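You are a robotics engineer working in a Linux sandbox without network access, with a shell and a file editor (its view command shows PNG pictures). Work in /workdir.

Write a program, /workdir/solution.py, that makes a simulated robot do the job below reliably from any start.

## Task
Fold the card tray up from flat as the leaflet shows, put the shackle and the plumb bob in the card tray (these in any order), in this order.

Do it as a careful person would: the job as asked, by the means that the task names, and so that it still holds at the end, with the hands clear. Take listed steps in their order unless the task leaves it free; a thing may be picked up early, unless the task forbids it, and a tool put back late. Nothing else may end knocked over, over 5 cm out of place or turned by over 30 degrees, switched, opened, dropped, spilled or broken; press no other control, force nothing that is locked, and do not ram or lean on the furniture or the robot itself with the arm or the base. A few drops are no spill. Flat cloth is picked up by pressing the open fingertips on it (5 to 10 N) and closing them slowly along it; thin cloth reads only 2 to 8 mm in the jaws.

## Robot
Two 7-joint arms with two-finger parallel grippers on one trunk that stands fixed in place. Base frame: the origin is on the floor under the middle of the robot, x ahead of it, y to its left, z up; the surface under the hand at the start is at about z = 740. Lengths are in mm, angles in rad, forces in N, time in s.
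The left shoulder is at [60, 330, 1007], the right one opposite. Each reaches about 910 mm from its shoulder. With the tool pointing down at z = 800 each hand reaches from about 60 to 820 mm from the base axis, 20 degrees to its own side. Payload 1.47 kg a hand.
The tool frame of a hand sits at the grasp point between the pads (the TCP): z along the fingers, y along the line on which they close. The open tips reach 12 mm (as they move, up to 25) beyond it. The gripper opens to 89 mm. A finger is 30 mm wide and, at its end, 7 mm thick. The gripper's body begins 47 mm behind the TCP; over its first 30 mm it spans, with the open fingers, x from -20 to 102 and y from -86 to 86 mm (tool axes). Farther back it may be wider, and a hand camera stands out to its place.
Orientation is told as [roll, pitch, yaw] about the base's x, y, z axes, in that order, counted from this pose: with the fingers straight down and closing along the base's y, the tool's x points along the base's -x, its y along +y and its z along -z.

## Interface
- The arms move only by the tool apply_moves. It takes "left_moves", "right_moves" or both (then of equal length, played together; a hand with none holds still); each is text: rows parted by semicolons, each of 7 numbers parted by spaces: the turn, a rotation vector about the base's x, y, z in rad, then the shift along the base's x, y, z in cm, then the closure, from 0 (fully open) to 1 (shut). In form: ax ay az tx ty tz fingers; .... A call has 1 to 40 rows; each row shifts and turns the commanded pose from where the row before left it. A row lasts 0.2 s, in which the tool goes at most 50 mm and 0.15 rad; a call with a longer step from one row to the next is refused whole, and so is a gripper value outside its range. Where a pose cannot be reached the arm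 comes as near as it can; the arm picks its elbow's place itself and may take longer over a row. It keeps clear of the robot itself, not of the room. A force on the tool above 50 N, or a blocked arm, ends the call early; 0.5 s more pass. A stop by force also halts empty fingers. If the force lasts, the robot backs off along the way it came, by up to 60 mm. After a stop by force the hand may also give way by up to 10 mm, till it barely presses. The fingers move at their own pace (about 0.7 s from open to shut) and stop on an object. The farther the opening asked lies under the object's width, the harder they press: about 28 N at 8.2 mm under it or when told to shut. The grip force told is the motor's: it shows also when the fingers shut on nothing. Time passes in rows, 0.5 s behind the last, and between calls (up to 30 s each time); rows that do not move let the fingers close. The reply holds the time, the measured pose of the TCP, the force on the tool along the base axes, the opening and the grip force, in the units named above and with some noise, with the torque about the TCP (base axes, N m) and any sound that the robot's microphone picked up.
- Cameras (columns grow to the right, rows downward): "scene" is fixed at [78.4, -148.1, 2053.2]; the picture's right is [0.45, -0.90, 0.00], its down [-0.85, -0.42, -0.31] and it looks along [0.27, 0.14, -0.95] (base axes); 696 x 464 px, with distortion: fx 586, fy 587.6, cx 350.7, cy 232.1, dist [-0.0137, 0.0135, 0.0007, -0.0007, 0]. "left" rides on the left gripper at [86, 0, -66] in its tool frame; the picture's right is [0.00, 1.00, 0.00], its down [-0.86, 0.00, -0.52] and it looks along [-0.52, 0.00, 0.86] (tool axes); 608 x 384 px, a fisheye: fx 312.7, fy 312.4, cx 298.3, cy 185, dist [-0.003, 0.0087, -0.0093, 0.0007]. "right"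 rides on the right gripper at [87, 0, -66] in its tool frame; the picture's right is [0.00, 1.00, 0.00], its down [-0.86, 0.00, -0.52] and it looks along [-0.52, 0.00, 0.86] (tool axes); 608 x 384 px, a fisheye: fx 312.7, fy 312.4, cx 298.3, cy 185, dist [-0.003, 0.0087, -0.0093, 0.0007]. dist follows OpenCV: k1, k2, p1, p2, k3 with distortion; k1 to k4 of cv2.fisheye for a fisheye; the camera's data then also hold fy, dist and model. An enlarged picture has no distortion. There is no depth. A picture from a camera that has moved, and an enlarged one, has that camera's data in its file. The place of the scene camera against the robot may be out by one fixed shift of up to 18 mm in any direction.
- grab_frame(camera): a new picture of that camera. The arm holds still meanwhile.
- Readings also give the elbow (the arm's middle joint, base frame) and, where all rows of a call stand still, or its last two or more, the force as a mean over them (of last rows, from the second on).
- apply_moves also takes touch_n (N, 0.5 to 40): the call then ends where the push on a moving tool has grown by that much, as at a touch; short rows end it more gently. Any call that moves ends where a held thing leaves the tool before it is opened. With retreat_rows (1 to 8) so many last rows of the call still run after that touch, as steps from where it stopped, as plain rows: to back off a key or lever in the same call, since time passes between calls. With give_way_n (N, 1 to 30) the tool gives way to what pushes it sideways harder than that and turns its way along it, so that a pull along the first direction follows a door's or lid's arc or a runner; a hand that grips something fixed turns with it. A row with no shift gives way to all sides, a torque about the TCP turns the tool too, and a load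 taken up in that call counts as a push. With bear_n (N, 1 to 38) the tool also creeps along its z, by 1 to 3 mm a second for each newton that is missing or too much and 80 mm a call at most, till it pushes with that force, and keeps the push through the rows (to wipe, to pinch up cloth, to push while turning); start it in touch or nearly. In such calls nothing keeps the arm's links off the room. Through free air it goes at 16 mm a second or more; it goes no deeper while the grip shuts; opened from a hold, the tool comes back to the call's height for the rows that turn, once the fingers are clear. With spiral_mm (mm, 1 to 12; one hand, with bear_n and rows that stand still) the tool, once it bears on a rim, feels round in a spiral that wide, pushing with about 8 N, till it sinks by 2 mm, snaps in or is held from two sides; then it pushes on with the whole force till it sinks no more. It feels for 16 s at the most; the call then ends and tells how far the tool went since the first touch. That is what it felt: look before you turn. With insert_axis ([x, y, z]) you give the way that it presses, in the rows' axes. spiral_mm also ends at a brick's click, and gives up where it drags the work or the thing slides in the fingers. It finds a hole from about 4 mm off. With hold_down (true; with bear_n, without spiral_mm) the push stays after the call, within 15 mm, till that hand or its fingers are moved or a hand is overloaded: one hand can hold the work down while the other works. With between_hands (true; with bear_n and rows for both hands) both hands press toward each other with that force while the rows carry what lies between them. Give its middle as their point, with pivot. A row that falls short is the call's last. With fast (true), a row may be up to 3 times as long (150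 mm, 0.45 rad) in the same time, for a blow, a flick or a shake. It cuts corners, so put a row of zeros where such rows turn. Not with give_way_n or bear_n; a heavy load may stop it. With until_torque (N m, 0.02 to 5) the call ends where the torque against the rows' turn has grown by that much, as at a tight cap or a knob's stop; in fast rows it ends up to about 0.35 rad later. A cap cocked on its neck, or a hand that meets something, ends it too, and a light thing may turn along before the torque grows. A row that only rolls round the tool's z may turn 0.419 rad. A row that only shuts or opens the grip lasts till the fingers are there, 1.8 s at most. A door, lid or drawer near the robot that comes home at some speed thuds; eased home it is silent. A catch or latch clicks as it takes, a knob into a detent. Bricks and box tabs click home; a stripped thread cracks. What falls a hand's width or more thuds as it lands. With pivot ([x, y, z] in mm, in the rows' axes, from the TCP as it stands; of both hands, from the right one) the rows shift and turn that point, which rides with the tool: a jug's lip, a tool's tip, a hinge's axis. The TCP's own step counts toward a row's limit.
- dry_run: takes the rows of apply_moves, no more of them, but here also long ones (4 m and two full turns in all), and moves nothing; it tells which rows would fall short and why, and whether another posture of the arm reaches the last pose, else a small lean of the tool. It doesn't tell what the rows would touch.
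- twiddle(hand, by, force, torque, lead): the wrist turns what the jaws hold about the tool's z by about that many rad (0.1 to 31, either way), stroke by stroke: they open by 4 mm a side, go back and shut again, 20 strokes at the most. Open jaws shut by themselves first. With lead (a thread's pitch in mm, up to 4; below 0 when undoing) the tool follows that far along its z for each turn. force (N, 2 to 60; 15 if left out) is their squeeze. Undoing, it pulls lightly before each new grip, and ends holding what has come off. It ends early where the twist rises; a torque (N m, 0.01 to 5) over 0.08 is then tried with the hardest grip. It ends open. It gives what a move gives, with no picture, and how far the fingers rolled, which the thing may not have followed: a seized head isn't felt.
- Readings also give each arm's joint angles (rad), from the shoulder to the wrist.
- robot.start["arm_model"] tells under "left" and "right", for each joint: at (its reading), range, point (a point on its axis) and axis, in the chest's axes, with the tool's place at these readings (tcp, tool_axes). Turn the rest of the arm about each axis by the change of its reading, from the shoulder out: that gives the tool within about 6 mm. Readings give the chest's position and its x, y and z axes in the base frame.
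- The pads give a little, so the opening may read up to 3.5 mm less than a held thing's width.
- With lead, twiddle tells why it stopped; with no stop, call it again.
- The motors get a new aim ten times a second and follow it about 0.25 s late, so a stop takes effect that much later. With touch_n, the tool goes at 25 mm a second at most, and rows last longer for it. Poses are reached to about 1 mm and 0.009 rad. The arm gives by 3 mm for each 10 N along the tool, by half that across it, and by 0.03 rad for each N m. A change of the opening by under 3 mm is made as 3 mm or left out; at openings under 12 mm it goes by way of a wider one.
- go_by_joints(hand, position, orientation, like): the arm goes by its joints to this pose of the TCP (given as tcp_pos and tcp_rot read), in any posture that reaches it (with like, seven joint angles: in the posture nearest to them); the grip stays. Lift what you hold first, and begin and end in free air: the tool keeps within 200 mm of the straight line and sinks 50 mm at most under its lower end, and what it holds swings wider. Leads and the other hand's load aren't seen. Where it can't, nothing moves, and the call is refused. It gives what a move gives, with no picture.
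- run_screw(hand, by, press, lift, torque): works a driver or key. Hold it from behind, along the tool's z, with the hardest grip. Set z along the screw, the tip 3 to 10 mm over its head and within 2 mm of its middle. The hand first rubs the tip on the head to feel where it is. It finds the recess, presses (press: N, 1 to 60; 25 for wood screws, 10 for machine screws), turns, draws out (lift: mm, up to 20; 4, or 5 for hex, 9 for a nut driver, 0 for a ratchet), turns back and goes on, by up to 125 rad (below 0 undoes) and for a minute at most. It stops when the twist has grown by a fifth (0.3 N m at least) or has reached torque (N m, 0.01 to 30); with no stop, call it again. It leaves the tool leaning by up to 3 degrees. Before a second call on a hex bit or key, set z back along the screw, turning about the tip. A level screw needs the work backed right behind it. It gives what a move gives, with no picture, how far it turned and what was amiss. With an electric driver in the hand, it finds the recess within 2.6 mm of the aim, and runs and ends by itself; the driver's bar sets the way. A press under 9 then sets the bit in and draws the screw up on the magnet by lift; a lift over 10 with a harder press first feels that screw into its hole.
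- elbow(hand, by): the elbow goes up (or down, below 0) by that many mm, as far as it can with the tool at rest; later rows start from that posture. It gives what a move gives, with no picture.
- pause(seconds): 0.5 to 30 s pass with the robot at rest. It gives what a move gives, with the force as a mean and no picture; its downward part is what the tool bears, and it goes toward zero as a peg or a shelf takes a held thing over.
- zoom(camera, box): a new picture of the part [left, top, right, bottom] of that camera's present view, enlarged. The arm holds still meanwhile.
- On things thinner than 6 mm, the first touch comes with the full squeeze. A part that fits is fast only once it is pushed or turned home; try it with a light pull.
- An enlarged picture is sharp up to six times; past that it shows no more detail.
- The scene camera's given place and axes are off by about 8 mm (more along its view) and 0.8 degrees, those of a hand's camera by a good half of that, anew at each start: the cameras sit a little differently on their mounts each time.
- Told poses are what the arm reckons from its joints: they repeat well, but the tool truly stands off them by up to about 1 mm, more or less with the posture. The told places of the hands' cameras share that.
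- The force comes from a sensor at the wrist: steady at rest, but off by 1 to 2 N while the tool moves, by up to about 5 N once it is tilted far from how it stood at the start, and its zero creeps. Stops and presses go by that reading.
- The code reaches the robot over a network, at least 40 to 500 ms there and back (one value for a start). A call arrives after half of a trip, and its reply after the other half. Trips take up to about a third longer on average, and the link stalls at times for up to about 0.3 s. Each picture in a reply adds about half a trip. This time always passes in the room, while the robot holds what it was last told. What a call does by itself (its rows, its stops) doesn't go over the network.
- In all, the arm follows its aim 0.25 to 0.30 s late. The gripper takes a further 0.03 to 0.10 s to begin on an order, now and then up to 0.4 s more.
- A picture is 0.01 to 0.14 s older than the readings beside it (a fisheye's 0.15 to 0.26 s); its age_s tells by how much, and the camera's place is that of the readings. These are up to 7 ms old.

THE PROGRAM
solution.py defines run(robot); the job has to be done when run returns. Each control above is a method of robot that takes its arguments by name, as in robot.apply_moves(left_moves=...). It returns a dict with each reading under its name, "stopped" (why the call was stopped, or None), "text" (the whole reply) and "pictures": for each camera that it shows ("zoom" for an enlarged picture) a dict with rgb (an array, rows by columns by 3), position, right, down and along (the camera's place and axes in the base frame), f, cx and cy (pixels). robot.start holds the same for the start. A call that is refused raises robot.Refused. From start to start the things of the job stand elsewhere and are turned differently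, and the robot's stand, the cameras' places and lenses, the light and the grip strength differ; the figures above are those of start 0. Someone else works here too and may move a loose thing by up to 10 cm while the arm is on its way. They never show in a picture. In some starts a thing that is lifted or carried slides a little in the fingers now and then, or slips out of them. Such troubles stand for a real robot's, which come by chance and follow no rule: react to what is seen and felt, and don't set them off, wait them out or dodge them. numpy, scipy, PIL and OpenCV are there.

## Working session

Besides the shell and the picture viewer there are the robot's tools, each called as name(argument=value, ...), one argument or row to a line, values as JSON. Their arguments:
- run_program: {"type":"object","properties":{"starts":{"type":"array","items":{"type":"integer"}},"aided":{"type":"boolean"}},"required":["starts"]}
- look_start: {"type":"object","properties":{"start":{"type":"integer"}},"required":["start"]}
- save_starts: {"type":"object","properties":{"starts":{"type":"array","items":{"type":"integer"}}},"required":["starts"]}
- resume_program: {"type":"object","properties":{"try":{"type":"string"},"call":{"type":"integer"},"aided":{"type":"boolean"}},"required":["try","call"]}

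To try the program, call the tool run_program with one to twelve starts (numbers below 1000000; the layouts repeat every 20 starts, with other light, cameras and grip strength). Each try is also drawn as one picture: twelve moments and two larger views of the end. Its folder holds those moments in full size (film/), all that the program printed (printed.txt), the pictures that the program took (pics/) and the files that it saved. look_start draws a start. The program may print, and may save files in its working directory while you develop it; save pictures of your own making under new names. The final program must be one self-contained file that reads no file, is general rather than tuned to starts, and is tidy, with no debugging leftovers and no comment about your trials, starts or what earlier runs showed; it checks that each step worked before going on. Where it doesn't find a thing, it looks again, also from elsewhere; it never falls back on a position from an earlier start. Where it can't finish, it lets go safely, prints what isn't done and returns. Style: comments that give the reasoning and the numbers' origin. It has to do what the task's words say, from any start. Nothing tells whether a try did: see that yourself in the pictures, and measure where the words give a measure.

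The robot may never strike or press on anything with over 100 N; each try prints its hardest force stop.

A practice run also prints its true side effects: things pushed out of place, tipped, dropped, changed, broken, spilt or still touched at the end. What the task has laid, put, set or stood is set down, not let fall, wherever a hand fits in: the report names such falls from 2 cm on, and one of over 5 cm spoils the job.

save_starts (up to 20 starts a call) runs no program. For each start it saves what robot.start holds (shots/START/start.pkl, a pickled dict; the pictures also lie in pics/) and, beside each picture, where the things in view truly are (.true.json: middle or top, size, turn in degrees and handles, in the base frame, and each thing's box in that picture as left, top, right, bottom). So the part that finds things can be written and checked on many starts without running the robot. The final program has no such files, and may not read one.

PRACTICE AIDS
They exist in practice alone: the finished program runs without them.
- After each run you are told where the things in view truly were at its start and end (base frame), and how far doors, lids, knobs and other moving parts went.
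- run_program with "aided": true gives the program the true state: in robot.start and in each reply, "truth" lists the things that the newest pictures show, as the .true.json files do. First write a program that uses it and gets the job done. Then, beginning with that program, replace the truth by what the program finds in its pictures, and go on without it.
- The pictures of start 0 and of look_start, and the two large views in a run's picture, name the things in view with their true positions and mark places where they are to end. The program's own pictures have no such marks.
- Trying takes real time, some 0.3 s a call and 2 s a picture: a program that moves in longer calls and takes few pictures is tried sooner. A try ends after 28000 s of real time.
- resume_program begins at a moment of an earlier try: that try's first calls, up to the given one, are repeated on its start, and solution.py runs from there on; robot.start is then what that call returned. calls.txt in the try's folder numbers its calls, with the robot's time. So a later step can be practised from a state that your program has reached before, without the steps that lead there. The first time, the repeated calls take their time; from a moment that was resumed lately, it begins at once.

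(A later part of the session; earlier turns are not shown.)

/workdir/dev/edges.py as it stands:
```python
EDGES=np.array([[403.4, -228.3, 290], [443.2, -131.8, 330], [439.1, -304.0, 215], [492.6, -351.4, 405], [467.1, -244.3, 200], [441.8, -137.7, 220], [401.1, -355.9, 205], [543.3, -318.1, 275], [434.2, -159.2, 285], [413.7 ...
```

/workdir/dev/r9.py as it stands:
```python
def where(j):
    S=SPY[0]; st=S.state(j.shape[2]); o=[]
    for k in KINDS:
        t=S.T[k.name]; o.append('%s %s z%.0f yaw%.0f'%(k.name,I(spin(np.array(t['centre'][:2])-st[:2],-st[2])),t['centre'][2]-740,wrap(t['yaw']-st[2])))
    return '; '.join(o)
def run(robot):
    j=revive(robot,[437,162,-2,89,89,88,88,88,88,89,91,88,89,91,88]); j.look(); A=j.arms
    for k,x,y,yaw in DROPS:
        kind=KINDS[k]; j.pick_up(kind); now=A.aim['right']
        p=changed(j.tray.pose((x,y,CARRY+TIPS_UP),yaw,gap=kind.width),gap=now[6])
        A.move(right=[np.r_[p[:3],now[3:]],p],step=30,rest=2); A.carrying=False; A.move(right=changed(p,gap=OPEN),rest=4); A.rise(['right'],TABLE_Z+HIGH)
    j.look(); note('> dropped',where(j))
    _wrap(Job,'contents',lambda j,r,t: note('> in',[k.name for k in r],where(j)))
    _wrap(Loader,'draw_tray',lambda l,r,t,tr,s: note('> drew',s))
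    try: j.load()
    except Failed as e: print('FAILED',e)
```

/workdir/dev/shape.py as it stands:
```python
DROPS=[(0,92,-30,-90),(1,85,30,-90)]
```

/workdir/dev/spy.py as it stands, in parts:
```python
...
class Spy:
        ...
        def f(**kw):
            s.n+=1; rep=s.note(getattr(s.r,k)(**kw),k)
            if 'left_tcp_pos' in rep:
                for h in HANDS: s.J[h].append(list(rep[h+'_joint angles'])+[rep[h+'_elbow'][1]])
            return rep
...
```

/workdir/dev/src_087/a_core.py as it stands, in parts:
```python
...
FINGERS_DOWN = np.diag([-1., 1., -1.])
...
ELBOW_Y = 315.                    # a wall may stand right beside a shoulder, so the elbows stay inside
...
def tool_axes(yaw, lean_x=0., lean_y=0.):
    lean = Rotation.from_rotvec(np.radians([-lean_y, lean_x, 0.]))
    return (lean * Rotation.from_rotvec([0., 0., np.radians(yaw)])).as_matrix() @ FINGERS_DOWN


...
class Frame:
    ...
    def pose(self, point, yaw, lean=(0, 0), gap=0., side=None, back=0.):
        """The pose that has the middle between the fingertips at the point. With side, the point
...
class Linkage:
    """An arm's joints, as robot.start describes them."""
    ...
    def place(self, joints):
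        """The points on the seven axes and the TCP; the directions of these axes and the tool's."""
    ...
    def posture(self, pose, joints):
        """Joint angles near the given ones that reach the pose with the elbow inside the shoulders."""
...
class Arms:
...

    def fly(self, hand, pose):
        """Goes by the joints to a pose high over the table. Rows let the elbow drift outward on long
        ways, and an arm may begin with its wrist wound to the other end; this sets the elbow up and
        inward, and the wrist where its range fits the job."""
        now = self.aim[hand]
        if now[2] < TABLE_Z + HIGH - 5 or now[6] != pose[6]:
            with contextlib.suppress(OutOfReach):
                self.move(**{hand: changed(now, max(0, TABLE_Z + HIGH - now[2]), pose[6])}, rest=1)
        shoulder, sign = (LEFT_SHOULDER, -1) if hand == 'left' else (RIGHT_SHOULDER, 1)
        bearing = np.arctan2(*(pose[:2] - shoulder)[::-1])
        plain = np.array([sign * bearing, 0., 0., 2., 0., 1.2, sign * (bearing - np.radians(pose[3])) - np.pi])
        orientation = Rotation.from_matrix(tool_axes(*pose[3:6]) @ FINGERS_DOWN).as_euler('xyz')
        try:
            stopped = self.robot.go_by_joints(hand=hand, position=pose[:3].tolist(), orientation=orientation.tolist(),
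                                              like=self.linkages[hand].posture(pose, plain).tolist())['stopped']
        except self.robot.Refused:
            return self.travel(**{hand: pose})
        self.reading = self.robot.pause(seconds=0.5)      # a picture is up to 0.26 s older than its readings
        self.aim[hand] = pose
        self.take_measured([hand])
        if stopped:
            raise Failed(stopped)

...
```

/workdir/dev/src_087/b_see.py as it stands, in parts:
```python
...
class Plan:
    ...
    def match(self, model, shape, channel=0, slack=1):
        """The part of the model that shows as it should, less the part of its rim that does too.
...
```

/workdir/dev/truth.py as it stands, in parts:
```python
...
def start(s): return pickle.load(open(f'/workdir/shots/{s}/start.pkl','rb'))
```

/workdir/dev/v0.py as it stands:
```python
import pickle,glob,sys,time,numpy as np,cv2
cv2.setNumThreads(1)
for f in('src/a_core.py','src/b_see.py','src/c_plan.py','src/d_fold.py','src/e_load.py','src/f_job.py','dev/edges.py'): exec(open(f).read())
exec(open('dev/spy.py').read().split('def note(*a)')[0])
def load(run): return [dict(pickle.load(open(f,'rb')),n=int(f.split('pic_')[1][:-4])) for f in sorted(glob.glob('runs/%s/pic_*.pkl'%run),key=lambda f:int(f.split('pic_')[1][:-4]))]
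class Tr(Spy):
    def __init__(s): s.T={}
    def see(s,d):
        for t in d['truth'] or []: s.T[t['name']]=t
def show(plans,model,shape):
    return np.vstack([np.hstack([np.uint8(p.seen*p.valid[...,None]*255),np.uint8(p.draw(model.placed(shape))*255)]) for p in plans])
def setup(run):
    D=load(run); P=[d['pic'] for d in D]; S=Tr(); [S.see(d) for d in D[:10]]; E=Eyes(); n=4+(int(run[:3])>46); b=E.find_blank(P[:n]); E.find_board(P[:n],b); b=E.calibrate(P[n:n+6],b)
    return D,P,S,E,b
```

```bash
cd /workdir && d=runs/099_start260; tail -8 $d/notes.txt | cut -c1-120; grep -n "^===\|blocked" $d/log.txt | tail -12; python3 - <<'E'
import re
t=open('/workdir/runs/099_start260/log.txt').read().split('=== ')
for b in t[-9:]:
    print(b.split('\n')[0], [l[:90] for l in b.split('\n') if re.match(r'right_(tcp_pos|tcp_rot|elbow|joint|force)',l)])
E
```

```text
   82 plumb bob r170 z749 250,-164,167 q0.00 | err 371,395/-19 z752
   82 plumb bob r20 z740 244,-163,167 q0.00 | err 377,393/-19 z752
   85 plumb bob r170 z749 270,39,350 q0.00 | err 330,196/164 z752
   85 plumb bob r20 z740 245,45,160 q0.00 | err 354,186/-26 z752
   88 plumb bob r170 z749 571,-491,190 q0.00 | err 87,754/4 z752
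   88 plumb bob r20 z740 618,-495,356 q0.00 | err 40,763/170 z752
   91 plumb bob r170 z749 227,-226,149 q0.00 | err 401,454/-37 z752
   91 plumb bob r20 z740 223,-224,149 q0.00 | err 405,451/-37 z752
1548:=== 88 grab_frame
1550:=== 89 go_by_joints
1571:=== 90 pause
1594:=== 91 grab_frame
1596:=== 92 go_by_joints
1618:stopped (right hand): the arm was blocked; the commanded pose is now the measured one
1619:=== 93 pause
1642:=== 94 apply_moves
1667:=== 95 apply_moves
1691:=== 96 go_by_joints
1713:stopped (right hand): the arm was blocked; the commanded pose is now the measured one
1714:=== 97 pause
89 go_by_joints ['right_tcp_pos: [309.7, -289.0, 969.4]', 'right_tcp_rot: [0.002, 0.331, -3.142]', 'right_force: [-0.6, 1.0, -0.2]', 'right_joint angles: [-0.003, -1.185, 0.195, 2.934, 0.169, 1.059, 0.042]', 'right_elbow: [-192.0, -319.1, 1165.0]']
90 pause ['right_tcp_pos: [309.8, -289.1, 969.4]', 'right_tcp_rot: [0.002, 0.33, -3.142]', 'right_force: [-0.6, 1.0, -0.1]', 'right_joint angles: [-0.005, -1.183, 0.195, 2.932, 0.168, 1.059, 0.042]', 'right_elbow: [-192.0, -319.1, 1165.0]']
91 grab_frame []
92 go_by_joints ['right_tcp_pos: [364.1, -184.8, 1028.8]', 'right_tcp_rot: [-0.023, 0.283, -3.126]', 'right_force: [-0.6, 1.2, 0.5]', 'right_joint angles: [0.323, -0.719, 0.15, 2.553, 0.003, 1.035, 0.431]', 'right_elbow: [-88.0, -371.0, 1262.1]']
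93 pause ['right_tcp_pos: [364.2, -184.3, 1028.5]', 'right_tcp_rot: [-0.017, 0.279, -3.124]', 'right_force: [-0.6, 0.8, 0.2]', 'right_joint angles: [0.321, -0.714, 0.155, 2.548, 0.0, 1.04, 0.433]', 'right_elbow: [-87.1, -370.0, 1263.3]']
94 apply_moves ['right_tcp_pos: [364.3, -184.0, 1044.2]', 'right_tcp_rot: [-0.017, 0.279, -3.124]', 'right_force: [-0.4, 1.1, -0.3]', 'right_joint angles: [0.319, -0.716, 0.154, 2.505, 0.0, 1.086, 0.429]', 'right_elbow: [-87.8, -370.0, 1262.0]']
95 apply_moves ['right_tcp_pos: [364.3, -184.0, 1044.2]', 'right_tcp_rot: [-0.017, 0.279, -3.124]', 'right_force: [-0.4, 1.1, -0.3]', 'right_joint angles: [0.319, -0.716, 0.154, 2.505, 0.0, 1.086, 0.429]', 'right_elbow: [-87.8, -370.0, 1262.0]']
96 go_by_joints ['right_tcp_pos: [367.6, -178.7, 1045.8]', 'right_tcp_rot: [-0.017, 0.279, -3.124]', 'right_force: [-0.7, 0.9, 0.1]', 'right_joint angles: [0.342, -0.693, 0.145, 2.485, -0.014, 1.082, 0.45]', 'right_elbow: [-80.9, -372.1, 1266.1]']
97 pause ['right_tcp_pos: [367.5, -178.7, 1045.7]', 'right_tcp_rot: [-0.017, 0.279, -3.124]', 'right_force: [-0.8, 1.0, -0.1]', 'right_joint angles: [0.342, -0.693, 0.145, 2.487, -0.014, 1.082, 0.45]', 'right_elbow: [-80.9, -372.1, 1266.1]']
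```

View /workdir/runs/099_start260/film.png

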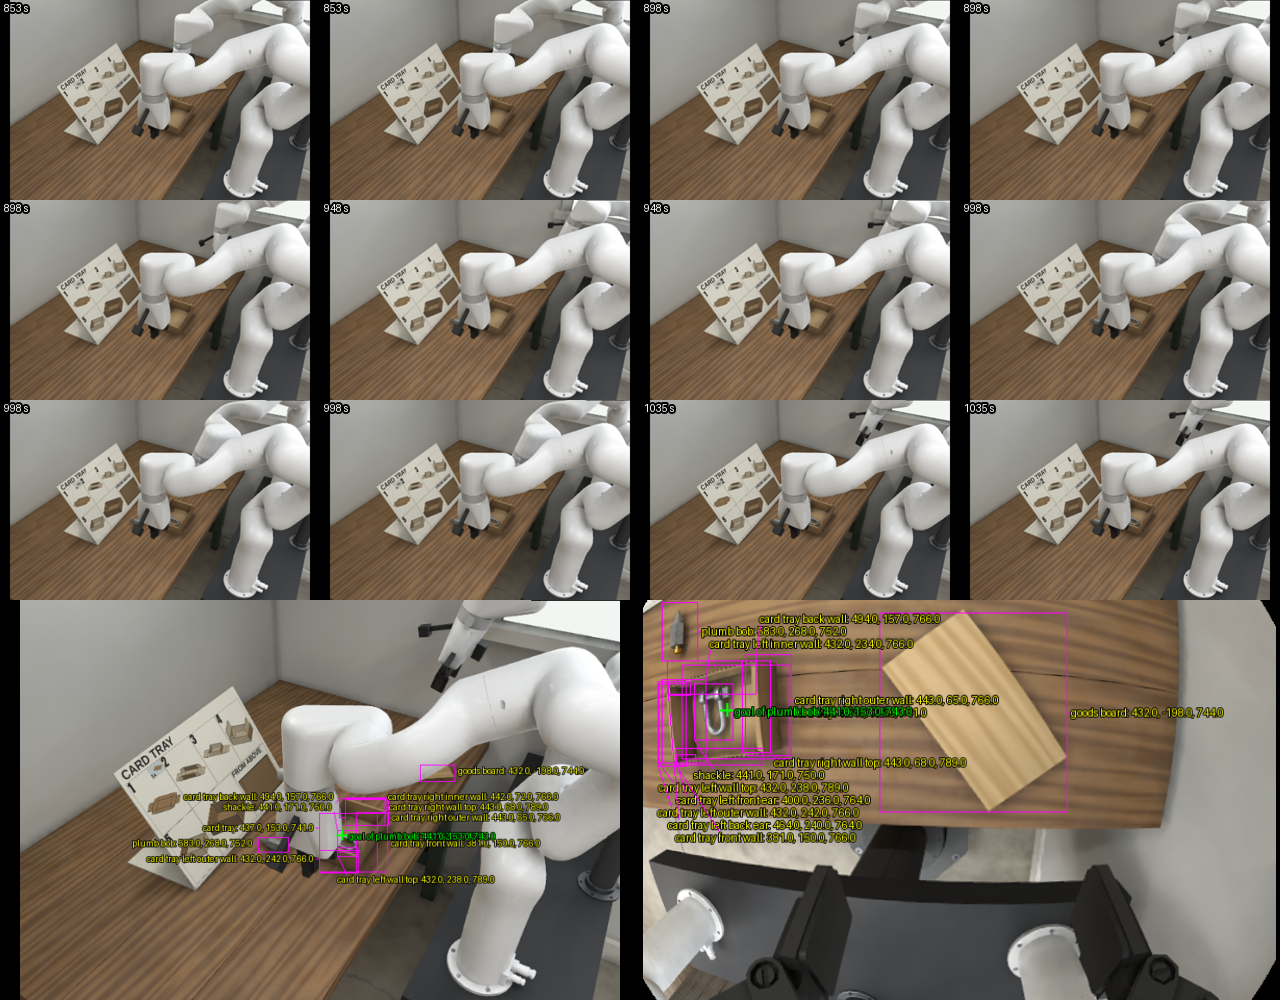

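```bash
cd /workdir && cat > /tmp/elb.py <<'E'
exec(open('dev/v0.py').read())
import ast
def parse(run):
    out=[]
    for b in open('runs/%s/log.txt'%run).read().split('=== ')[1:]:
        h=b.split('\n')[0].split(); d={}
        for l in b.split('\n'):
            m=re.match(r'(right_joint angles|right_tcp_pos|right_elbow): (\[.*\])',l)
            if m: d[m.group(1)]=np.array(ast.literal_eval(m.group(2)))
        if d: out.append((int(h[0]),h[1],d))
    return out
st=pickle.load(open('shots/260/start.pkl','rb')); L=Linkage(st,'right')
for run in sys.argv[1:]:
    P=parse(run); o=[]
    for (_,_,a),(n,name,b) in zip(P,P[1:]):
        if name=='go_by_joints':
            ys=[L.place(j)[0][3][1]-L.place(a['right_joint angles'])[0][3][1]+a['right_elbow'][1] for j in np.linspace(a['right_joint angles'],b['right_joint angles'],9)]
            if min(ys)<-335: o.append('%d:%.0f(%.0f>%.0f)'%(n,min(ys),ys[0],ys[-1]))
    print(run,' '.join(o[:12]))
E
python3 /tmp/elb.py 081_start222 081_start227 081_start231 081_start232 081_start237 097_start260 099_start260 $(ls runs | grep -E '^(055|056|066)_')
```

```text
081_start222 2:-416(-416>-416) 5:-416(-416>-313) 367:-351(-228>-317) 391:-350(-229>-318)
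081_start227 2:-435(-435>-435) 5:-435(-435>-311)
081_start231 377:-351(-252>-317) 401:-351(-252>-317)
081_start232 2:-353(-353>-353) 5:-361(-353>-311)
081_start237 2:-412(-412>-412) 5:-412(-412>-312) 366:-342(-317>-315)
097_start260 53:-372(-318>-219) 76:-374(-319>-222) 99:-374(-318>-220) 122:-374(-319>-220) 145:-374(-318>-220) 168:-373(-319>-221) 191:-373(-318>-220) 214:-373(-318>-220)
099_start260 53:-371(-318>-220) 92:-372(-319>-372) 96:-372(-370>-372)
055_start140 2:-347(-347>-347) 5:-347(-347>-309)
055_start141 2:-364(-364>-364) 5:-366(-364>-313)
055_start142 405:-351(-230>-317) 429:-351(-231>-317)
055_start144 2:-363(-363>-363) 5:-363(-363>-309)
055_start146 377:-352(-234>-316) 401:-351(-235>-316)
055_start147 2:-468(-468>-468) 5:-468(-468>-313)
056_start148 5:-335(-325>-307)
056_start149 2:-346(-346>-346) 5:-355(-346>-312)
056_start150 2:-359(-359>-359) 5:-359(-359>-310) 382:-335(-231>-316)
056_start153 2:-364(-364>-364) 5:-364(-364>-309)
056_start154 2:-349(-349>-349) 5:-357(-349>-313) 389:-337(-234>-317) 413:-338(-233>-317)
056_start155 2:-362(-362>-362) 5:-362(-362>-308)
066_start157 2:-469(-469>-469) 5:-469(-469>-310) 398:-341(-316>-314)
066_start158 2:-356(-356>-356) 5:-361(-356>-312)
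066_start159 2:-354(-354>-354) 5:-355(-354>-308)
066_start163 2:-448(-448>-448) 5:-447(-447>-312)
066_start165 2:-351(-351>-351) 5:-358(-351>-311)
066_start171 385:-354(-252>-316) 409:-354(-255>-316)
```

```bash
cd /workdir && python3 - <<'E'
def sub(f,old,new):
    s=open(f).read(); assert s.count(old)==1,(f,old,s.count(old)); open(f,'w').write(s.replace(old,new))
sub('src/a_core.py',"    def fly(self, hand, pose):\n","    def fly(self, hand, pose, halvings=2):\n")
sub('src/a_core.py',"""        orientation = Rotation.from_matrix(tool_axes(*pose[3:6]) @ FINGERS_DOWN).as_euler('xyz')
        try:
            stopped = self.robot.go_by_joints(hand=hand, position=pose[:3].tolist(), orientation=orientation.tolist(),
                                              like=self.linkages[hand].posture(pose, plain).tolist())['stopped']
""","""        joints = self.linkages[hand].posture(pose, plain)
        elbow = [abs(self.linkages[hand].place(on_way)[0][3, 1])
                 for on_way in np.linspace(self.reading[hand + '_joint angles'], joints, 7)]
        if halvings and max(elbow) > max(ELBOW_Y, elbow[0], elbow[-1]) + 15:      # it would swing out on the way
            self.fly(hand, (self.aim[hand] + pose) / 2, halvings - 1)
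            return self.fly(hand, pose, halvings - 1)
        orientation = Rotation.from_matrix(tool_axes(*pose[3:6]) @ FINGERS_DOWN).as_euler('xyz')
        try:
            stopped = self.robot.go_by_joints(hand=hand, position=pose[:3].tolist(), orientation=orientation.tolist(),
                                              like=joints.tolist())['stopped']
""")
E
./mkd dev/state.py dev/shape.py dev/r9.py
```

```text
(no output)
```

resume_program(
  try="092_start260",
  call=395,
  aided=true,
)

```text
start 260: the program ran to its end; ended at 1111 s after 139 calls; force stops 0; side effects: none; picture: runs/100_start260/film.png
truly, at the start (base frame, mm): card tray middle [467.0, 109.0, 741.0], turned 45.0 degrees; shackle middle [475.0, -165.0, 759.0], turned -52.0 degrees; card tray inside top [464.0, 112.0, 743.0], turned 45.0 degrees; plumb bob middle [388.0, -231.0, 761.0], turned 28.0 degrees; goods board middle [432.0, -198.0, 744.0], turned -52.0 degrees; card tray back wall middle [410.0, 166.0, 741.0], turned to -0.0 degrees (shut 90.0, open 0.0); card tray right back ear middle [489.0, 242.0, 741.0], turned to -0.0 degrees (shut 90.0, open 0.0); card tray left inner wall middle [349.0, -9.0, 741.0], turned to -0.0 degrees (shut 90.0, open 0.0); card tray right outer wall middle [547.0, 189.0, 741.0], turned to 0.0 degrees (shut 90.0, open 0.0); card tray left back ear middle [334.0, 88.0, 741.0], turned to 0.0 degrees (shut 90.0, open 0.0); card tray front wall middle [524.0, 52.0, 741.0], turned to -0.0 degrees (shut 90.0, open 0.0); card tray left outer wall middle [388.0, 30.0, 741.0], turned to 0.0 degrees (shut 90.0, open 0.0); card tray left front ear middle [446.0, -24.0, 741.0], turned to -0.0 degrees (shut 90.0, open 0.0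); card tray right wall top middle [566.0, 208.0, 741.0], turned to -0.0 degrees (shut 90.0, open 0.0); card tray left wall top middle [368.0, 10.0, 741.0], turned to -0.0 degrees (shut 90.0, open 0.0); card tray right front ear middle [601.0, 130.0, 741.0], turned to -0.0 degrees (shut 90.0, open 0.0)
truly, at the end (base frame, mm): card tray middle [349.0, 142.0, 741.0], turned -54.0 degrees; shackle middle [344.0, 159.0, 750.0], turned -53.0 degrees; card tray inside top [352.0, 145.0, 743.0], turned -54.0 degrees; plumb bob middle [372.0, 116.0, 755.0], turned 36.0 degrees; card tray right wall top middle [399.0, 73.0, 789.0], turned to 91.5 degrees (shut 90.0, open 0.0); card tray right outer wall middle [401.0, 71.0, 766.0], turned to 89.4 degrees (shut 90.0, open 0.0); card tray right inner wall middle [396.0, 76.0, 766.0], turned to 87.6 degrees (shut 90.0, open 0.0); card tray front wall middle [303.0, 109.0, 766.0], turned to 89.5 degrees (shut 90.0, open 0.0); card tray back wall middle [395.0, 176.0, 766.0], turned to 89.5 degrees (shut 90.0, open 0.0); card tray left wall top middle [299.0, 212.0, 789.0], turned to 90.8 degrees (shut 90.0, open 0.0); card tray left inner wall middle [301.0, 208.0, 766.0], turned to 88.3 degrees (shut 90.0, open 0.0); card tray left outer wall middle [297.0, 214.0, 766.0], turned to 89.4 degrees (shut 90.0, open 0.0); card tray left back ear middle [325.0, 230.0, 764.0], turned to 89.5 degrees (shut 90.0, open 0.0); goods board middle [432.0, -198.0, 744.0], turned -52.0 degrees; leaflet middle [762.0, 265.0, 873.0], turned -85.0 degrees
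truly, parts that move: card tray back wall turns from 90 (shut) to 0 (open) degrees: -0 at the start, -0 to 89.5 on the way, 89.5 at the end; card tray right back ear turns from 90 (shut) to 0 (open) degrees: -0 at the start, -0 to -0 on the way, -0 at the end; card tray left inner wall turns from 90 (shut) to 0 (open) degrees: -0 at the start, -0 to 88.3 on the way, 88.3 at the end; card tray right outer wall turns from 90 (shut) to 0 (open) degrees: 0 at the start, 0 to 89.4 on the way, 89.4 at the end; card tray left back ear turns from 90 (shut) to 0 (open) degrees: 0 at the start, 0 to 89.5 on the way, 89.5 at the end; card tray front wall turns from 90 (shut) to 0 (open) degrees: -0 at the start, -0 to 89.5 on the way, 89.5 at the end; card tray left outer wall turns from 90 (shut) to 0 (open) degrees: 0 at the start, 0 to 89.4 on the way, 89.4 at the end; card tray left front ear turns from 90 (shut) to 0 (open) degrees: -0 at the start, -0 to 89.5 on the way, 89.5 at the end
```

```bash
cd /workdir && ./rs; python3 /tmp/elb.py $(ls runs | tail -1)
```

```text
> dropped shackle 149,-164 z7 yaw-148; plumb bob 107,39 z12 yaw12
> in ['shackle'] shackle 6,17 z10 yaw-89; plumb bob 107,39 z12 yaw12
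> in ['shackle', 'plumb bob'] shackle 6,17 z10 yaw-89; plumb bob 3,-35 z15 yaw0
100_start260 
```

```bash
cd /workdir && d=runs/100_start260; grep -E "look|^>" $d/notes.txt | cut -c1-60; grep "card tray" $d/moves.txt | head
```

```text
6 look @437,154,4 W89,89 E88,88 F89,91,88 | err [ 0.1  0.7 -
52 look @349,143,36 W89,89 E88,88 F89,91,88 | err [-0.3  0.8
> dropped shackle 149,-164 z7 yaw-148; plumb bob 107,39 z12 
97 look @349,143,36 W89,89 E88,88 F89,91,88 | err [-0.3  0.9
> in ['shackle'] shackle 6,17 z10 yaw-89; plumb bob 107,39 z
139 look @349,143,36 W89,89 E88,88 F89,91,88 | err [-0.3  0.
> in ['shackle', 'plumb bob'] shackle 6,17 z10 yaw-89; plumb
39 card tray [437.0, 153.0, 741.0] -86 -> [349.0, 142.0, 741.0] -54
```

```bash
cd /workdir && ./mk src/a_core.py src/b_see.py src/c_plan.py src/d_fold.py src/e_load.py src/f_job.py && awk 'length>120{print FILENAME": "FNR}' solution.py; grep -n -i -E "trial|start [0-9]|run [0-9]|earlier|debug|tried|open\(|pickle|truth" solution.py; cp solution.py dev/final_101.py; cp -r src dev/src_101; diff dev/final_087.py solution.py | grep -c '^[<>]'
```

```text
65
```

run_program(
  starts=[271,273,274,275,277,278],
)

```text
start 271: the program ran to its end; ended at 886 s after 449 calls; force stops 0; side effects: none; picture: runs/101_start271/film.png
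truly, at the start (base frame, mm): card tray middle [329.0, 248.0, 741.0], turned -115.0 degrees; shackle middle [445.0, -151.0, 759.0], turned -43.0 degrees; card tray inside top [333.0, 246.0, 743.0], turned -115.0 degrees; plumb bob middle [371.0, -232.0, 761.0], turned 37.0 degrees; goods board middle [409.0, -191.0, 744.0], turned -43.0 degrees; card tray back wall middle [403.0, 214.0, 741.0], turned to -0.0 degrees (shut 90.0, open 0.0); card tray left back ear middle [448.0, 313.0, 741.0], turned to 0.0 degrees (shut 90.0, open 0.0); card tray left outer wall middle [377.0, 350.0, 741.0], turned to 0.0 degrees (shut 90.0, open 0.0); leaflet middle [637.0, 274.0, 873.0], turned -103.0 degrees; card tray left wall top middle [389.0, 374.0, 741.0], turned to -0.0 degrees (shut 90.0, open 0.0); card tray front wall middle [256.0, 282.0, 741.0], turned to -0.0 degrees (shut 90.0, open 0.0); card tray left inner wall middle [400.0, 399.0, 741.0], turned to -0.0 degrees (shut 90.0, open 0.0); card tray right back ear middle [355.0, 115.0, 741.0], turned to -0.0 degrees (shut 90.0, open 0.0); card tray left front ear middle [304.0, 380.0, 741.0], turned to -0.0 degrees (shut 90.0, open 0.0); card tray right outer wall middle [282.0, 146.0, 741.0], turned to 0.0 degrees (shut 90.0, open 0.0); card tray right wall top middle [270.0, 121.0, 741.0], turned to -0.0 degrees (shut 90.0, open 0.0)
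truly, at the end (base frame, mm): card tray middle [306.0, 189.0, 741.0], turned 85.0 degrees; shackle middle [303.0, 166.0, 752.0], turned -94.0 degrees; card tray inside top [302.0, 189.0, 743.0], turned 85.0 degrees; plumb bob middle [308.0, 229.0, 755.0], turned -4.0 degrees; card tray left wall top middle [299.0, 104.0, 789.0], turned to 92.5 degrees (shut 90.0, open 0.0); card tray left front ear middle [331.0, 102.0, 764.0], turned to 89.5 degrees (shut 90.0, open 0.0); card tray left outer wall middle [299.0, 101.0, 766.0], turned to 89.4 degrees (shut 90.0, open 0.0); card tray left inner wall middle [299.0, 108.0, 766.0], turned to 86.7 degrees (shut 90.0, open 0.0); card tray left back ear middle [267.0, 107.0, 764.0], turned to 89.5 degrees (shut 90.0, open 0.0); card tray front wall middle [362.0, 184.0, 766.0], turned to 89.4 degrees (shut 90.0, open 0.0); card tray back wall middle [249.0, 194.0, 766.0], turned to 89.4 degrees (shut 90.0, open 0.0); card tray right wall top middle [313.0, 274.0, 789.0], turned to 91.0 degrees (shut 90.0, open 0.0); card tray right inner wall middle [312.0, 270.0, 766.0], turned to 88.1 degrees (shut 90.0, open 0.0); card tray right front ear middle [345.0, 271.0, 764.0], turned to 89.5 degrees (shut 90.0, open 0.0); card tray right outer wall middle [313.0, 277.0, 766.0], turned to 89.4 degrees (shut 90.0, open 0.0); card tray right back ear middle [281.0, 277.0, 764.0], turned to 89.5 degrees (shut 90.0, open 0.0)
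truly, parts that move: card tray back wall turns from 90 (shut) to 0 (open) degrees: -0 at the start, -0 to 159.9 on the way, 89.4 at the end; card tray left back ear turns from 90 (shut) to 0 (open) degrees: 0 at the start, -76.7 to 158.6 on the way, 89.5 at the end; card tray left outer wall turns from 90 (shut) to 0 (open) degrees: 0 at the start, -0.1 to 91.3 on the way, 89.4 at the end; card tray left wall top turns from 90 (shut) to 0 (open) degrees: -0 at the start, -0 to 98.4 on the way, 92.5 at the end; card tray front wall turns from 90 (shut) to 0 (open) degrees: -0 at the start, -0 to 160.3 on the way, 89.4 at the end; card tray left inner wall turns from 90 (shut) to 0 (open) degrees: -0 at the start, -0 to 109.9 on the way, 86.7 at the end; card tray right back ear turns from 90 (shut) to 0 (open) degrees: -0 at the start, -76.7 to 159.9 on the way, 89.5 at the end; card tray left front ear turns from 90 (shut) to 0 (open) degrees: -0 at the start, -77.6 to 157.6 on the way, 89.5 at the end

start 273: the program ran to its end; ended at 858 s after 423 calls; force stops 0; side effects: none; picture: runs/101_start273/film.png
truly, at the start (base frame, mm): card tray middle [466.0, 168.0, 741.0], turned -73.0 degrees; shackle middle [449.0, -262.0, 759.0], turned -164.0 degrees; card tray inside top [470.0, 169.0, 743.0], turned -73.0 degrees; plumb bob middle [418.0, -158.0, 761.0], turned -84.0 degrees; leaflet middle [721.0, 226.0, 873.0], turned -84.0 degrees; card tray left back ear middle [510.0, 296.0, 741.0], turned to 0.0 degrees (shut 90.0, open 0.0); card tray back wall middle [543.0, 192.0, 741.0], turned to -0.0 degrees (shut 90.0, open 0.0); card tray left wall top middle [426.0, 302.0, 741.0], turned to -0.0 degrees (shut 90.0, open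 0.0); card tray left outer wall middle [434.0, 276.0, 741.0], turned to 0.0 degrees (shut 90.0, open 0.0); card tray left inner wall middle [418.0, 328.0, 741.0], turned to -0.0 degrees (shut 90.0, open 0.0); goods board middle [433.0, -211.0, 744.0], turned -164.0 degrees; card tray left front ear middle [359.0, 250.0, 741.0], turned to -0.0 degrees (shut 90.0, open 0.0); card tray right back ear middle [574.0, 86.0, 741.0], turned to -0.0 degrees (shut 90.0, open 0.0); card tray right inner wall middle [515.0, 9.0, 741.0], turned to -0.0 degrees (shut 90.0, open 0.0); card tray right front ear middle [422.0, 40.0, 741.0], turned to -0.0 degrees (shut 90.0, open 0.0); card tray front wall middle [389.0, 145.0, 741.0], turned to -0.0 degrees (shut 90.0, open 0.0)
truly, at the end (base frame, mm): card tray middle [444.0, 153.0, 741.0], turned 94.0 degrees; shackle middle [447.0, 180.0, 752.0], turned 94.0 degrees; card tray inside top [440.0, 153.0, 743.0], turned 94.0 degrees; plumb bob middle [453.0, 117.0, 755.0], turned -176.0 degrees; card tray left wall top middle [450.0, 68.0, 789.0], turned to 92.4 degrees (shut 90.0, open 0.0); card tray left front ear middle [482.0, 71.0, 764.0], turned to 89.5 degrees (shut 90.0, open 0.0); card tray left outer wall middle [450.0, 65.0, 766.0], turned to 89.4 degrees (shut 90.0, open 0.0); card tray left inner wall middle [449.0, 72.0, 766.0], turned to 86.7 degrees (shut 90.0, open 0.0); card tray left back ear middle [417.0, 66.0, 764.0], turned to 89.5 degrees (shut 90.0, open 0.0); card tray front wall middle [501.0, 157.0, 766.0], turned to 89.4 degrees (shut 90.0, open 0.0); card tray back wall middle [387.0, 150.0, 766.0], turned to 89.4 degrees (shut 90.0, open 0.0); card tray right wall top middle [439.0, 239.0, 789.0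], turned to 90.8 degrees (shut 90.0, open 0.0); card tray right inner wall middle [439.0, 235.0, 766.0], turned to 88.3 degrees (shut 90.0, open 0.0); card tray right front ear middle [471.0, 240.0, 764.0], turned to 89.5 degrees (shut 90.0, open 0.0); card tray right outer wall middle [438.0, 242.0, 766.0], turned to 89.4 degrees (shut 90.0, open 0.0); card tray right back ear middle [406.0, 236.0, 764.0], turned to 89.5 degrees (shut 90.0, open 0.0)
truly, parts that move: card tray left back ear turns from 90 (shut) to 0 (open) degrees: 0 at the start, -75.8 to 158.7 on the way, 89.5 at the end; card tray back wall turns from 90 (shut) to 0 (open) degrees: -0 at the start, -0 to 159.8 on the way, 89.4 at the end; card tray left wall top turns from 90 (shut) to 0 (open) degrees: -0 at the start, -0 to 98.4 on the way, 92.4 at the end; card tray left outer wall turns from 90 (shut) to 0 (open) degrees: 0 at the start, -0.1 to 91.1 on the way, 89.4 at the end; card tray left inner wall turns from 90 (shut) to 0 (open) degrees: -0 at the start, -0 to 109.3 on the way, 86.7 at the end; card tray left front ear turns from 90 (shut) to 0 (open) degrees: -0 at the start, -76.6 to 156.3 on the way, 89.5 at the end; card tray right back ear turns from 90 (shut) to 0 (open) degrees: -0 at the start, -75.8 to 156.2 on the way, 89.5 at the end; card tray right inner wall turns from 90 (shut) to 0 (open) degrees: -0 at the start, -0 to 110 on the way, 88.3 at the end

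start 274: the program ran to its end; ended at 864 s after 429 calls; force stops 0; side effects: none; picture: runs/101_start274/film.png
truly, at the start (base frame, mm): card tray middle [424.0, 98.0, 741.0], turned -119.0 degrees; shackle middle [462.0, -148.0, 759.0], turned -47.0 degrees; card tray inside top [427.0, 96.0, 743.0], turned -119.0 degrees; plumb bob middle [383.0, -223.0, 761.0], turned 33.0 degrees; card tray left outer wall middle [478.0, 196.0, 741.0], turned to 0.0 degrees (shut 90.0, open 0.0); card tray left front ear middle [408.0, 232.0, 741.0], turned to -0.0 degrees (shut 90.0, open 0.0); card tray front wall middle [353.0, 137.0, 741.0], turned to -0.0 degrees (shut 90.0, open 0.0); card tray left wall top middle [492.0, 220.0, 741.0], turned to -0.0 degrees (shut 90.0, open 0.0); card tray left back ear middle [546.0, 155.0, 741.0], turned to 0.0 degrees (shut 90.0, open 0.0); card tray left inner wall middle [505.0, 243.0, 741.0], turned to -0.0 degrees (shut 90.0, open 0.0); card tray back wall middle [494.0, 59.0, 741.0], turned to -0.0 degrees (shut 90.0, open 0.0); goods board middle [423.0, -185.0, 744.0], turned -47.0 degrees; card tray right outer wall middle [369.0, 0.0, 741.0], turned to 0.0 degrees (shut 90.0, open 0.0); card tray right front ear middle [301.0, 41.0, 741.0], turned to -0.0 degrees (shut 90.0, open 0.0); leaflet middle [721.0, 144.0, 873.0], turned -105.0 degrees; card tray right back ear middle [440.0, -36.0, 741.0], turned to -0.0 degrees (shut 90.0, open 0.0)
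truly, at the end (base frame, mm): card tray middle [395.0, 166.0, 741.0], turned 94.0 degrees; shackle middle [396.0, 141.0, 752.0], turned -85.0 degrees; card tray inside top [391.0, 166.0, 743.0], turned 94.0 degrees; plumb bob middle [393.0, 205.0, 755.0], turned 4.0 degrees; card tray left wall top middle [401.0, 81.0, 789.0], turned to 89.6 degrees (shut 90.0, open 0.0); card tray left front ear middle [433.0, 83.0, 764.0], turned to 89.5 degrees (shut 90.0, open 0.0); card tray left outer wall middle [401.0, 78.0, 766.0], turned to 89.4 degrees (shut 90.0, open 0.0); card tray left inner wall middle [401.0, 85.0, 766.0], turned to 89.5 degrees (shut 90.0, open 0.0); card tray left back ear middle [369.0, 79.0, 764.0], turned to 89.5 degrees (shut 90.0, open 0.0); card tray front wall middle [452.0, 170.0, 766.0], turned to 89.4 degrees (shut 90.0, open 0.0); card tray back wall middle [339.0, 162.0, 766.0], turned to 89.4 degrees (shut 90.0, open 0.0); card tray right wall top middle [390.0, 251.0, 789.0], turned to 91.0 degrees (shut 90.0, open 0.0); card tray right inner wall middle [390.0, 247.0, 766.0], turned to 88.2 degrees (shut 90.0, open 0.0); card tray right front ear middle [422.0, 253.0, 764.0], turned to 89.5 degrees (shut 90.0, open 0.0); card tray right outer wall middle [389.0, 254.0, 766.0], turned to 89.4 degrees (shut 90.0, open 0.0); card tray right back ear middle [358.0, 249.0, 764.0], turned to 89.5 degrees (shut 90.0, open 0.0)
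truly, parts that move: card tray left outer wall turns from 90 (shut) to 0 (open) degrees: 0 at the start, -0.1 to 91.2 on the way, 89.4 at the end; card tray left front ear turns from 90 (shut) to 0 (open) degrees: -0 at the start, -77.4 to 156 on the way, 89.5 at the end; card tray front wall turns from 90 (shut) to 0 (open) degrees: -0 at the start, -0 to 160.3 on the way, 89.4 at the end; card tray left wall top turns from 90 (shut) to 0 (open) degrees: -0 at the start, -0 to 98.4 on the way, 89.6 at the end; card tray left back ear turns from 90 (shut) to 0 (open) degrees: 0 at the start, -76.6 to 157.7 on the way, 89.5 at the end; card tray left inner wall turns from 90 (shut) to 0 (open) degrees: -0 at the start, -0 to 109.6 on the way, 89.5 at the end; card tray back wall turns from 90 (shut) to 0 (open) degrees: -0 at the start, -0 to 159.9 on the way, 89.4 at the end; card tray right outer wall turns from 90 (shut) to 0 (open) degrees: 0 at the start, -0.1 to 91.3 on the way, 89.4 at the end

start 275: the program ran to its end; ended at 775 s after 415 calls; force stops 0; side effects: none; picture: runs/101_start275/film.png
truly, at the start (base frame, mm): card tray middle [419.0, 111.0, 741.0], turned 74.0 degrees; shackle middle [475.0, -142.0, 759.0], turned -2.0 degrees; card tray inside top [415.0, 112.0, 743.0], turned 74.0 degrees; plumb bob middle [472.0, -251.0, 761.0], turned 78.0 degrees; card tray right outer wall middle [450.0, 219.0, 741.0], turned to 0.0 degrees (shut 90.0, open 0.0); goods board middle [474.0, -196.0, 744.0], turned -2.0 degrees; card tray right wall top middle [457.0, 245.0, 741.0], turned to -0.0 degrees (shut 90.0, open 0.0); card tray right back ear middle [373.0, 238.0, 741.0], turned to -0.0 degrees (shut 90.0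, open 0.0); card tray right inner wall middle [465.0, 271.0, 741.0], turned to -0.0 degrees (shut 90.0, open 0.0); card tray back wall middle [341.0, 133.0, 741.0], turned to -0.0 degrees (shut 90.0, open 0.0); card tray right front ear middle [525.0, 194.0, 741.0], turned to -0.0 degrees (shut 90.0, open 0.0); card tray front wall middle [496.0, 89.0, 741.0], turned to -0.0 degrees (shut 90.0, open 0.0); card tray left inner wall middle [372.0, -49.0, 741.0], turned to -0.0 degrees (shut 90.0, open 0.0); card tray left front ear middle [464.0, -16.0, 741.0], turned to -0.0 degrees (shut 90.0, open 0.0); card tray left wall top middle [380.0, -24.0, 741.0], turned to -0.0 degrees (shut 90.0, open 0.0); card tray left outer wall middle [387.0, 3.0, 741.0], turned to 0.0 degrees (shut 90.0, open 0.0)
truly, at the end (base frame, mm): card tray middle [401.0, 164.0, 741.0], turned -86.0 degrees; shackle middle [403.0, 139.0, 752.0], turned -86.0 degrees; card tray inside top [405.0, 164.0, 743.0], turned -86.0 degrees; plumb bob middle [399.0, 204.0, 755.0], turned 4.0 degrees; card tray right wall top middle [406.0, 79.0, 789.0], turned to 92.9 degrees (shut 90.0, open 0.0); card tray right back ear middle [438.0, 81.0, 764.0], turned to 89.5 degrees (shut 90.0, open 0.0); card tray right outer wall middle [407.0, 75.0, 766.0], turned to 89.4 degrees (shut 90.0, open 0.0); card tray right inner wall middle [406.0, 83.0, 766.0], turned to 86.2 degrees (shut 90.0, open 0.0); card tray right front ear middle [374.0, 77.0, 764.0], turned to 89.5 degrees (shut 90.0, open 0.0); card tray back wall middle [458.0, 167.0, 766.0], turned to 89.4 degrees (shut 90.0, open 0.0); card tray front wall middle [344.0, 160.0, 766.0], turned to 89.4 degrees (shut 90.0, open 0.0); card tray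 left wall top middle [395.0, 249.0, 789.0], turned to 91.2 degrees (shut 90.0, open 0.0); card tray left inner wall middle [396.0, 245.0, 766.0], turned to 88.0 degrees (shut 90.0, open 0.0); card tray left back ear middle [428.0, 251.0, 764.0], turned to 89.5 degrees (shut 90.0, open 0.0); card tray left outer wall middle [395.0, 252.0, 766.0], turned to 89.4 degrees (shut 90.0, open 0.0); card tray left front ear middle [363.0, 247.0, 764.0], turned to 89.5 degrees (shut 90.0, open 0.0)
truly, parts that move: card tray right outer wall turns from 90 (shut) to 0 (open) degrees: 0 at the start, -0.1 to 90.9 on the way, 89.4 at the end; card tray right wall top turns from 90 (shut) to 0 (open) degrees: -0 at the start, -0 to 98.4 on the way, 92.9 at the end; card tray right back ear turns from 90 (shut) to 0 (open) degrees: -0 at the start, -77.1 to 154 on the way, 89.5 at the end; card tray right inner wall turns from 90 (shut) to 0 (open) degrees: -0 at the start, -0 to 100.3 on the way, 86.2 at the end; card tray back wall turns from 90 (shut) to 0 (open) degrees: -0 at the start, -0 to 160.1 on the way, 89.4 at the end; card tray right front ear turns from 90 (shut) to 0 (open) degrees: -0 at the start, -77.1 to 159.4 on the way, 89.5 at the end; card tray front wall turns from 90 (shut) to 0 (open) degrees: -0 at the start, -0 to 160.2 on the way, 89.4 at the end; card tray left inner wall turns from 90 (shut) to 0 (open) degrees: -0 at the start, -0 to 103.3 on the way, 88 at the end

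start 277: the program ran to its end; ended at 850 s after 429 calls; force stops 0; side effects: none; picture: runs/101_start277/film.png
truly, at the start (base frame, mm): card tray middle [453.0, 83.0, 741.0], turned -133.0 degrees; shackle middle [499.0, -233.0, 759.0], turned -125.0 degrees; card tray inside top [456.0, 80.0, 743.0], turned -133.0 degrees; plumb bob middle [409.0, -171.0, 761.0], turned -45.0 degrees; card tray front wall middle [394.0, 138.0, 741.0], turned to -0.0 degrees (shut 90.0, open 0.0); card tray left front ear middle [470.0, 217.0, 741.0], turned to -0.0 degrees (shut 90.0, open 0.0); card tray left outer wall middle [530.0, 165.0, 741.0], turned to 0.0 degrees (shut 90.0, open 0.0); card tray left wall top middle [548.0, 185.0, 741.0], turned to -0.0 degrees (shut 90.0, open 0.0); card tray back wall middle [512.0, 28.0, 741.0], turned to -0.0 degrees (shut 90.0, open 0.0); card tray left inner wall middle [567.0, 205.0, 741.0], turned to -0.0 degrees (shut 90.0, open 0.0); card tray right front ear middle [321.0, 57.0, 741.0], turned to -0.0 degrees (shut 90.0, open 0.0); card tray left back ear middle [586.0, 109.0, 741.0], turned to 0.0 degrees (shut 90.0, open 0.0); card tray right outer wall middle [376.0, 0.0, 741.0], turned to 0.0 degrees (shut 90.0, open 0.0); card tray right wall top middle [358.0, -20.0, 741.0], turned to -0.0 degrees (shut 90.0, open 0.0); card tray right back ear middle [437.0, -51.0, 741.0], turned to -0.0 degrees (shut 90.0, open 0.0); card tray right inner wall middle [340.0, -39.0, 741.0], turned to -0.0 degrees (shut 90.0, open 0.0)
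truly, at the end (base frame, mm): card tray middle [436.0, 148.0, 741.0], turned 94.0 degrees; shackle middle [437.0, 121.0, 752.0], turned -85.0 degrees; card tray inside top [432.0, 148.0, 743.0], turned 94.0 degrees; plumb bob middle [438.0, 186.0, 755.0], turned -175.0 degrees; card tray left wall top middle [442.0, 63.0, 789.0], turned to 92.4 degrees (shut 90.0, open 0.0); card tray left front ear middle [474.0, 65.0, 764.0], turned to 89.5 degrees (shut 90.0, open 0.0); card tray left outer wall middle [442.0, 60.0, 766.0], turned to 89.4 degrees (shut 90.0, open 0.0); card tray left inner wall middle [442.0, 67.0, 766.0], turned to 86.7 degrees (shut 90.0, open 0.0); card tray left back ear middle [410.0, 61.0, 764.0], turned to 89.5 degrees (shut 90.0, open 0.0); card tray front wall middle [493.0, 152.0, 766.0], turned to 89.4 degrees (shut 90.0, open 0.0); card tray back wall middle [379.0, 144.0, 766.0], turned to 89.4 degrees (shut 90.0, open 0.0); card tray right wall top middle [430.0, 233.0, 789.0], turned to 91.0 degrees (shut 90.0, open 0.0); card tray right inner wall middle [430.0, 229.0, 766.0], turned to 88.2 degrees (shut 90.0, open 0.0); card tray right front ear middle [462.0, 235.0, 764.0], turned to 89.5 degrees (shut 90.0, open 0.0); card tray right outer wall middle [430.0, 236.0, 766.0], turned to 89.4 degrees (shut 90.0, open 0.0); card tray right back ear middle [398.0, 231.0, 764.0], turned to 89.5 degrees (shut 90.0, open 0.0)
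truly, parts that move: card tray front wall turns from 90 (shut) to 0 (open) degrees: -0 at the start, -0 to 160.3 on the way, 89.4 at the end; card tray left front ear turns from 90 (shut) to 0 (open) degrees: -0 at the start, -77.6 to 158.2 on the way, 89.5 at the end; card tray left outer wall turns from 90 (shut) to 0 (open) degrees: 0 at the start, -0.1 to 90.7 on the way, 89.4 at the end; card tray left wall top turns from 90 (shut) to 0 (open) degrees: -0 at the start, -0.1 to 93.7 on the way, 92.4 at the end; card tray back wall turns from 90 (shut) to 0 (open) degrees: -0 at the start, -0 to 159.7 on the way, 89.4 at the end; card tray left inner wall turns from 90 (shut) to 0 (open) degrees: -0 at the start, -0 to 109.6 on the way, 86.7 at the end; card tray right front ear turns from 90 (shut) to 0 (open) degrees: -0 at the start, -77.6 to 158.7 on the way, 89.5 at the end; card tray left back ear turns from 90 (shut) to 0 (open) degrees: 0 at the start, -75.3 to 153.2 on the way, 89.5 at the end

start 278: the program ran to its end; ended at 881 s after 418 calls; force stops 0; side effects: none; picture: runs/101_start278/film.png
truly, at the start (base frame, mm): card tray middle [467.0, 139.0, 741.0], turned 88.0 degrees; shackle middle [524.0, -167.0, 759.0], turned 103.0 degrees; card tray inside top [463.0, 139.0, 743.0], turned 88.0 degrees; plumb bob middle [630.0, -142.0, 761.0], turned -177.0 degrees; card tray right back ear middle [391.0, 250.0, 741.0], turned to -0.0 degrees (shut 90.0, open 0.0); card tray back wall middle [386.0, 141.0, 741.0], turned to -0.0 degrees (shut 90.0, open 0.0); card tray right outer wall middle [470.0, 251.0, 741.0], turned to 0.0 degrees (shut 90.0, open 0.0); card tray right wall top middle [471.0, 278.0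, 741.0], turned to -0.0 degrees (shut 90.0, open 0.0); card tray right inner wall middle [472.0, 305.0, 741.0], turned to -0.0 degrees (shut 90.0, open 0.0); card tray right front ear middle [549.0, 245.0, 741.0], turned to -0.0 degrees (shut 90.0, open 0.0); card tray front wall middle [547.0, 136.0, 741.0], turned to -0.0 degrees (shut 90.0, open 0.0); card tray left back ear middle [384.0, 32.0, 741.0], turned to 0.0 degrees (shut 90.0, open 0.0); card tray left outer wall middle [463.0, 26.0, 741.0], turned to 0.0 degrees (shut 90.0, open 0.0); goods board middle [576.0, -155.0, 744.0], turned 103.0 degrees; card tray left inner wall middle [462.0, -28.0, 741.0], turned to -0.0 degrees (shut 90.0, open 0.0); card tray left wall top middle [462.0, -1.0, 741.0], turned to -0.0 degrees (shut 90.0, open 0.0)
truly, at the end (base frame, mm): card tray middle [440.0, 148.0, 741.0], turned -87.0 degrees; shackle middle [444.0, 174.0, 752.0], turned 93.0 degrees; card tray inside top [444.0, 149.0, 743.0], turned -87.0 degrees; plumb bob middle [448.0, 112.0, 755.0], turned -176.0 degrees; card tray right wall top middle [445.0, 63.0, 789.0], turned to 92.4 degrees (shut 90.0, open 0.0); card tray right back ear middle [478.0, 65.0, 764.0], turned to 89.5 degrees (shut 90.0, open 0.0); card tray right outer wall middle [446.0, 60.0, 766.0], turned to 89.4 degrees (shut 90.0, open 0.0); card tray right inner wall middle [445.0, 67.0, 766.0], turned to 86.7 degrees (shut 90.0, open 0.0); card tray right front ear middle [413.0, 61.0, 764.0], turned to 89.5 degrees (shut 90.0, open 0.0); card tray back wall middle [497.0, 152.0, 766.0], turned to 89.4 degrees (shut 90.0, open 0.0); card tray front wall middle [384.0, 145.0, 766.0], turned to 89.4 degrees (shut 90.0, open 0.0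); card tray left wall top middle [435.0, 233.0, 789.0], turned to 90.8 degrees (shut 90.0, open 0.0); card tray left inner wall middle [436.0, 230.0, 766.0], turned to 88.3 degrees (shut 90.0, open 0.0); card tray left back ear middle [468.0, 235.0, 764.0], turned to 89.5 degrees (shut 90.0, open 0.0); card tray left outer wall middle [435.0, 237.0, 766.0], turned to 89.4 degrees (shut 90.0, open 0.0); card tray left front ear middle [403.0, 231.0, 764.0], turned to 89.5 degrees (shut 90.0, open 0.0)
truly, parts that move: card tray right back ear turns from 90 (shut) to 0 (open) degrees: -0 at the start, -77.7 to 154.3 on the way, 89.5 at the end; card tray back wall turns from 90 (shut) to 0 (open) degrees: -0 at the start, -0 to 160.4 on the way, 89.4 at the end; card tray right outer wall turns from 90 (shut) to 0 (open) degrees: 0 at the start, -0.1 to 90.7 on the way, 89.4 at the end; card tray right wall top turns from 90 (shut) to 0 (open) degrees: -0 at the start, -0 to 98.5 on the way, 92.4 at the end; card tray right inner wall turns from 90 (shut) to 0 (open) degrees: -0 at the start, -0 to 110.1 on the way, 86.7 at the end; card tray right front ear turns from 90 (shut) to 0 (open) degrees: -0 at the start, -77 to 157.7 on the way, 89.5 at the end; card tray front wall turns from 90 (shut) to 0 (open) degrees: -0 at the start, -0 to 160 on the way, 89.4 at the end; card tray left back ear turns from 90 (shut) to 0 (open) degrees: 0 at the start, -77.7 to 159.9 on the way, 89.5 at the end
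```

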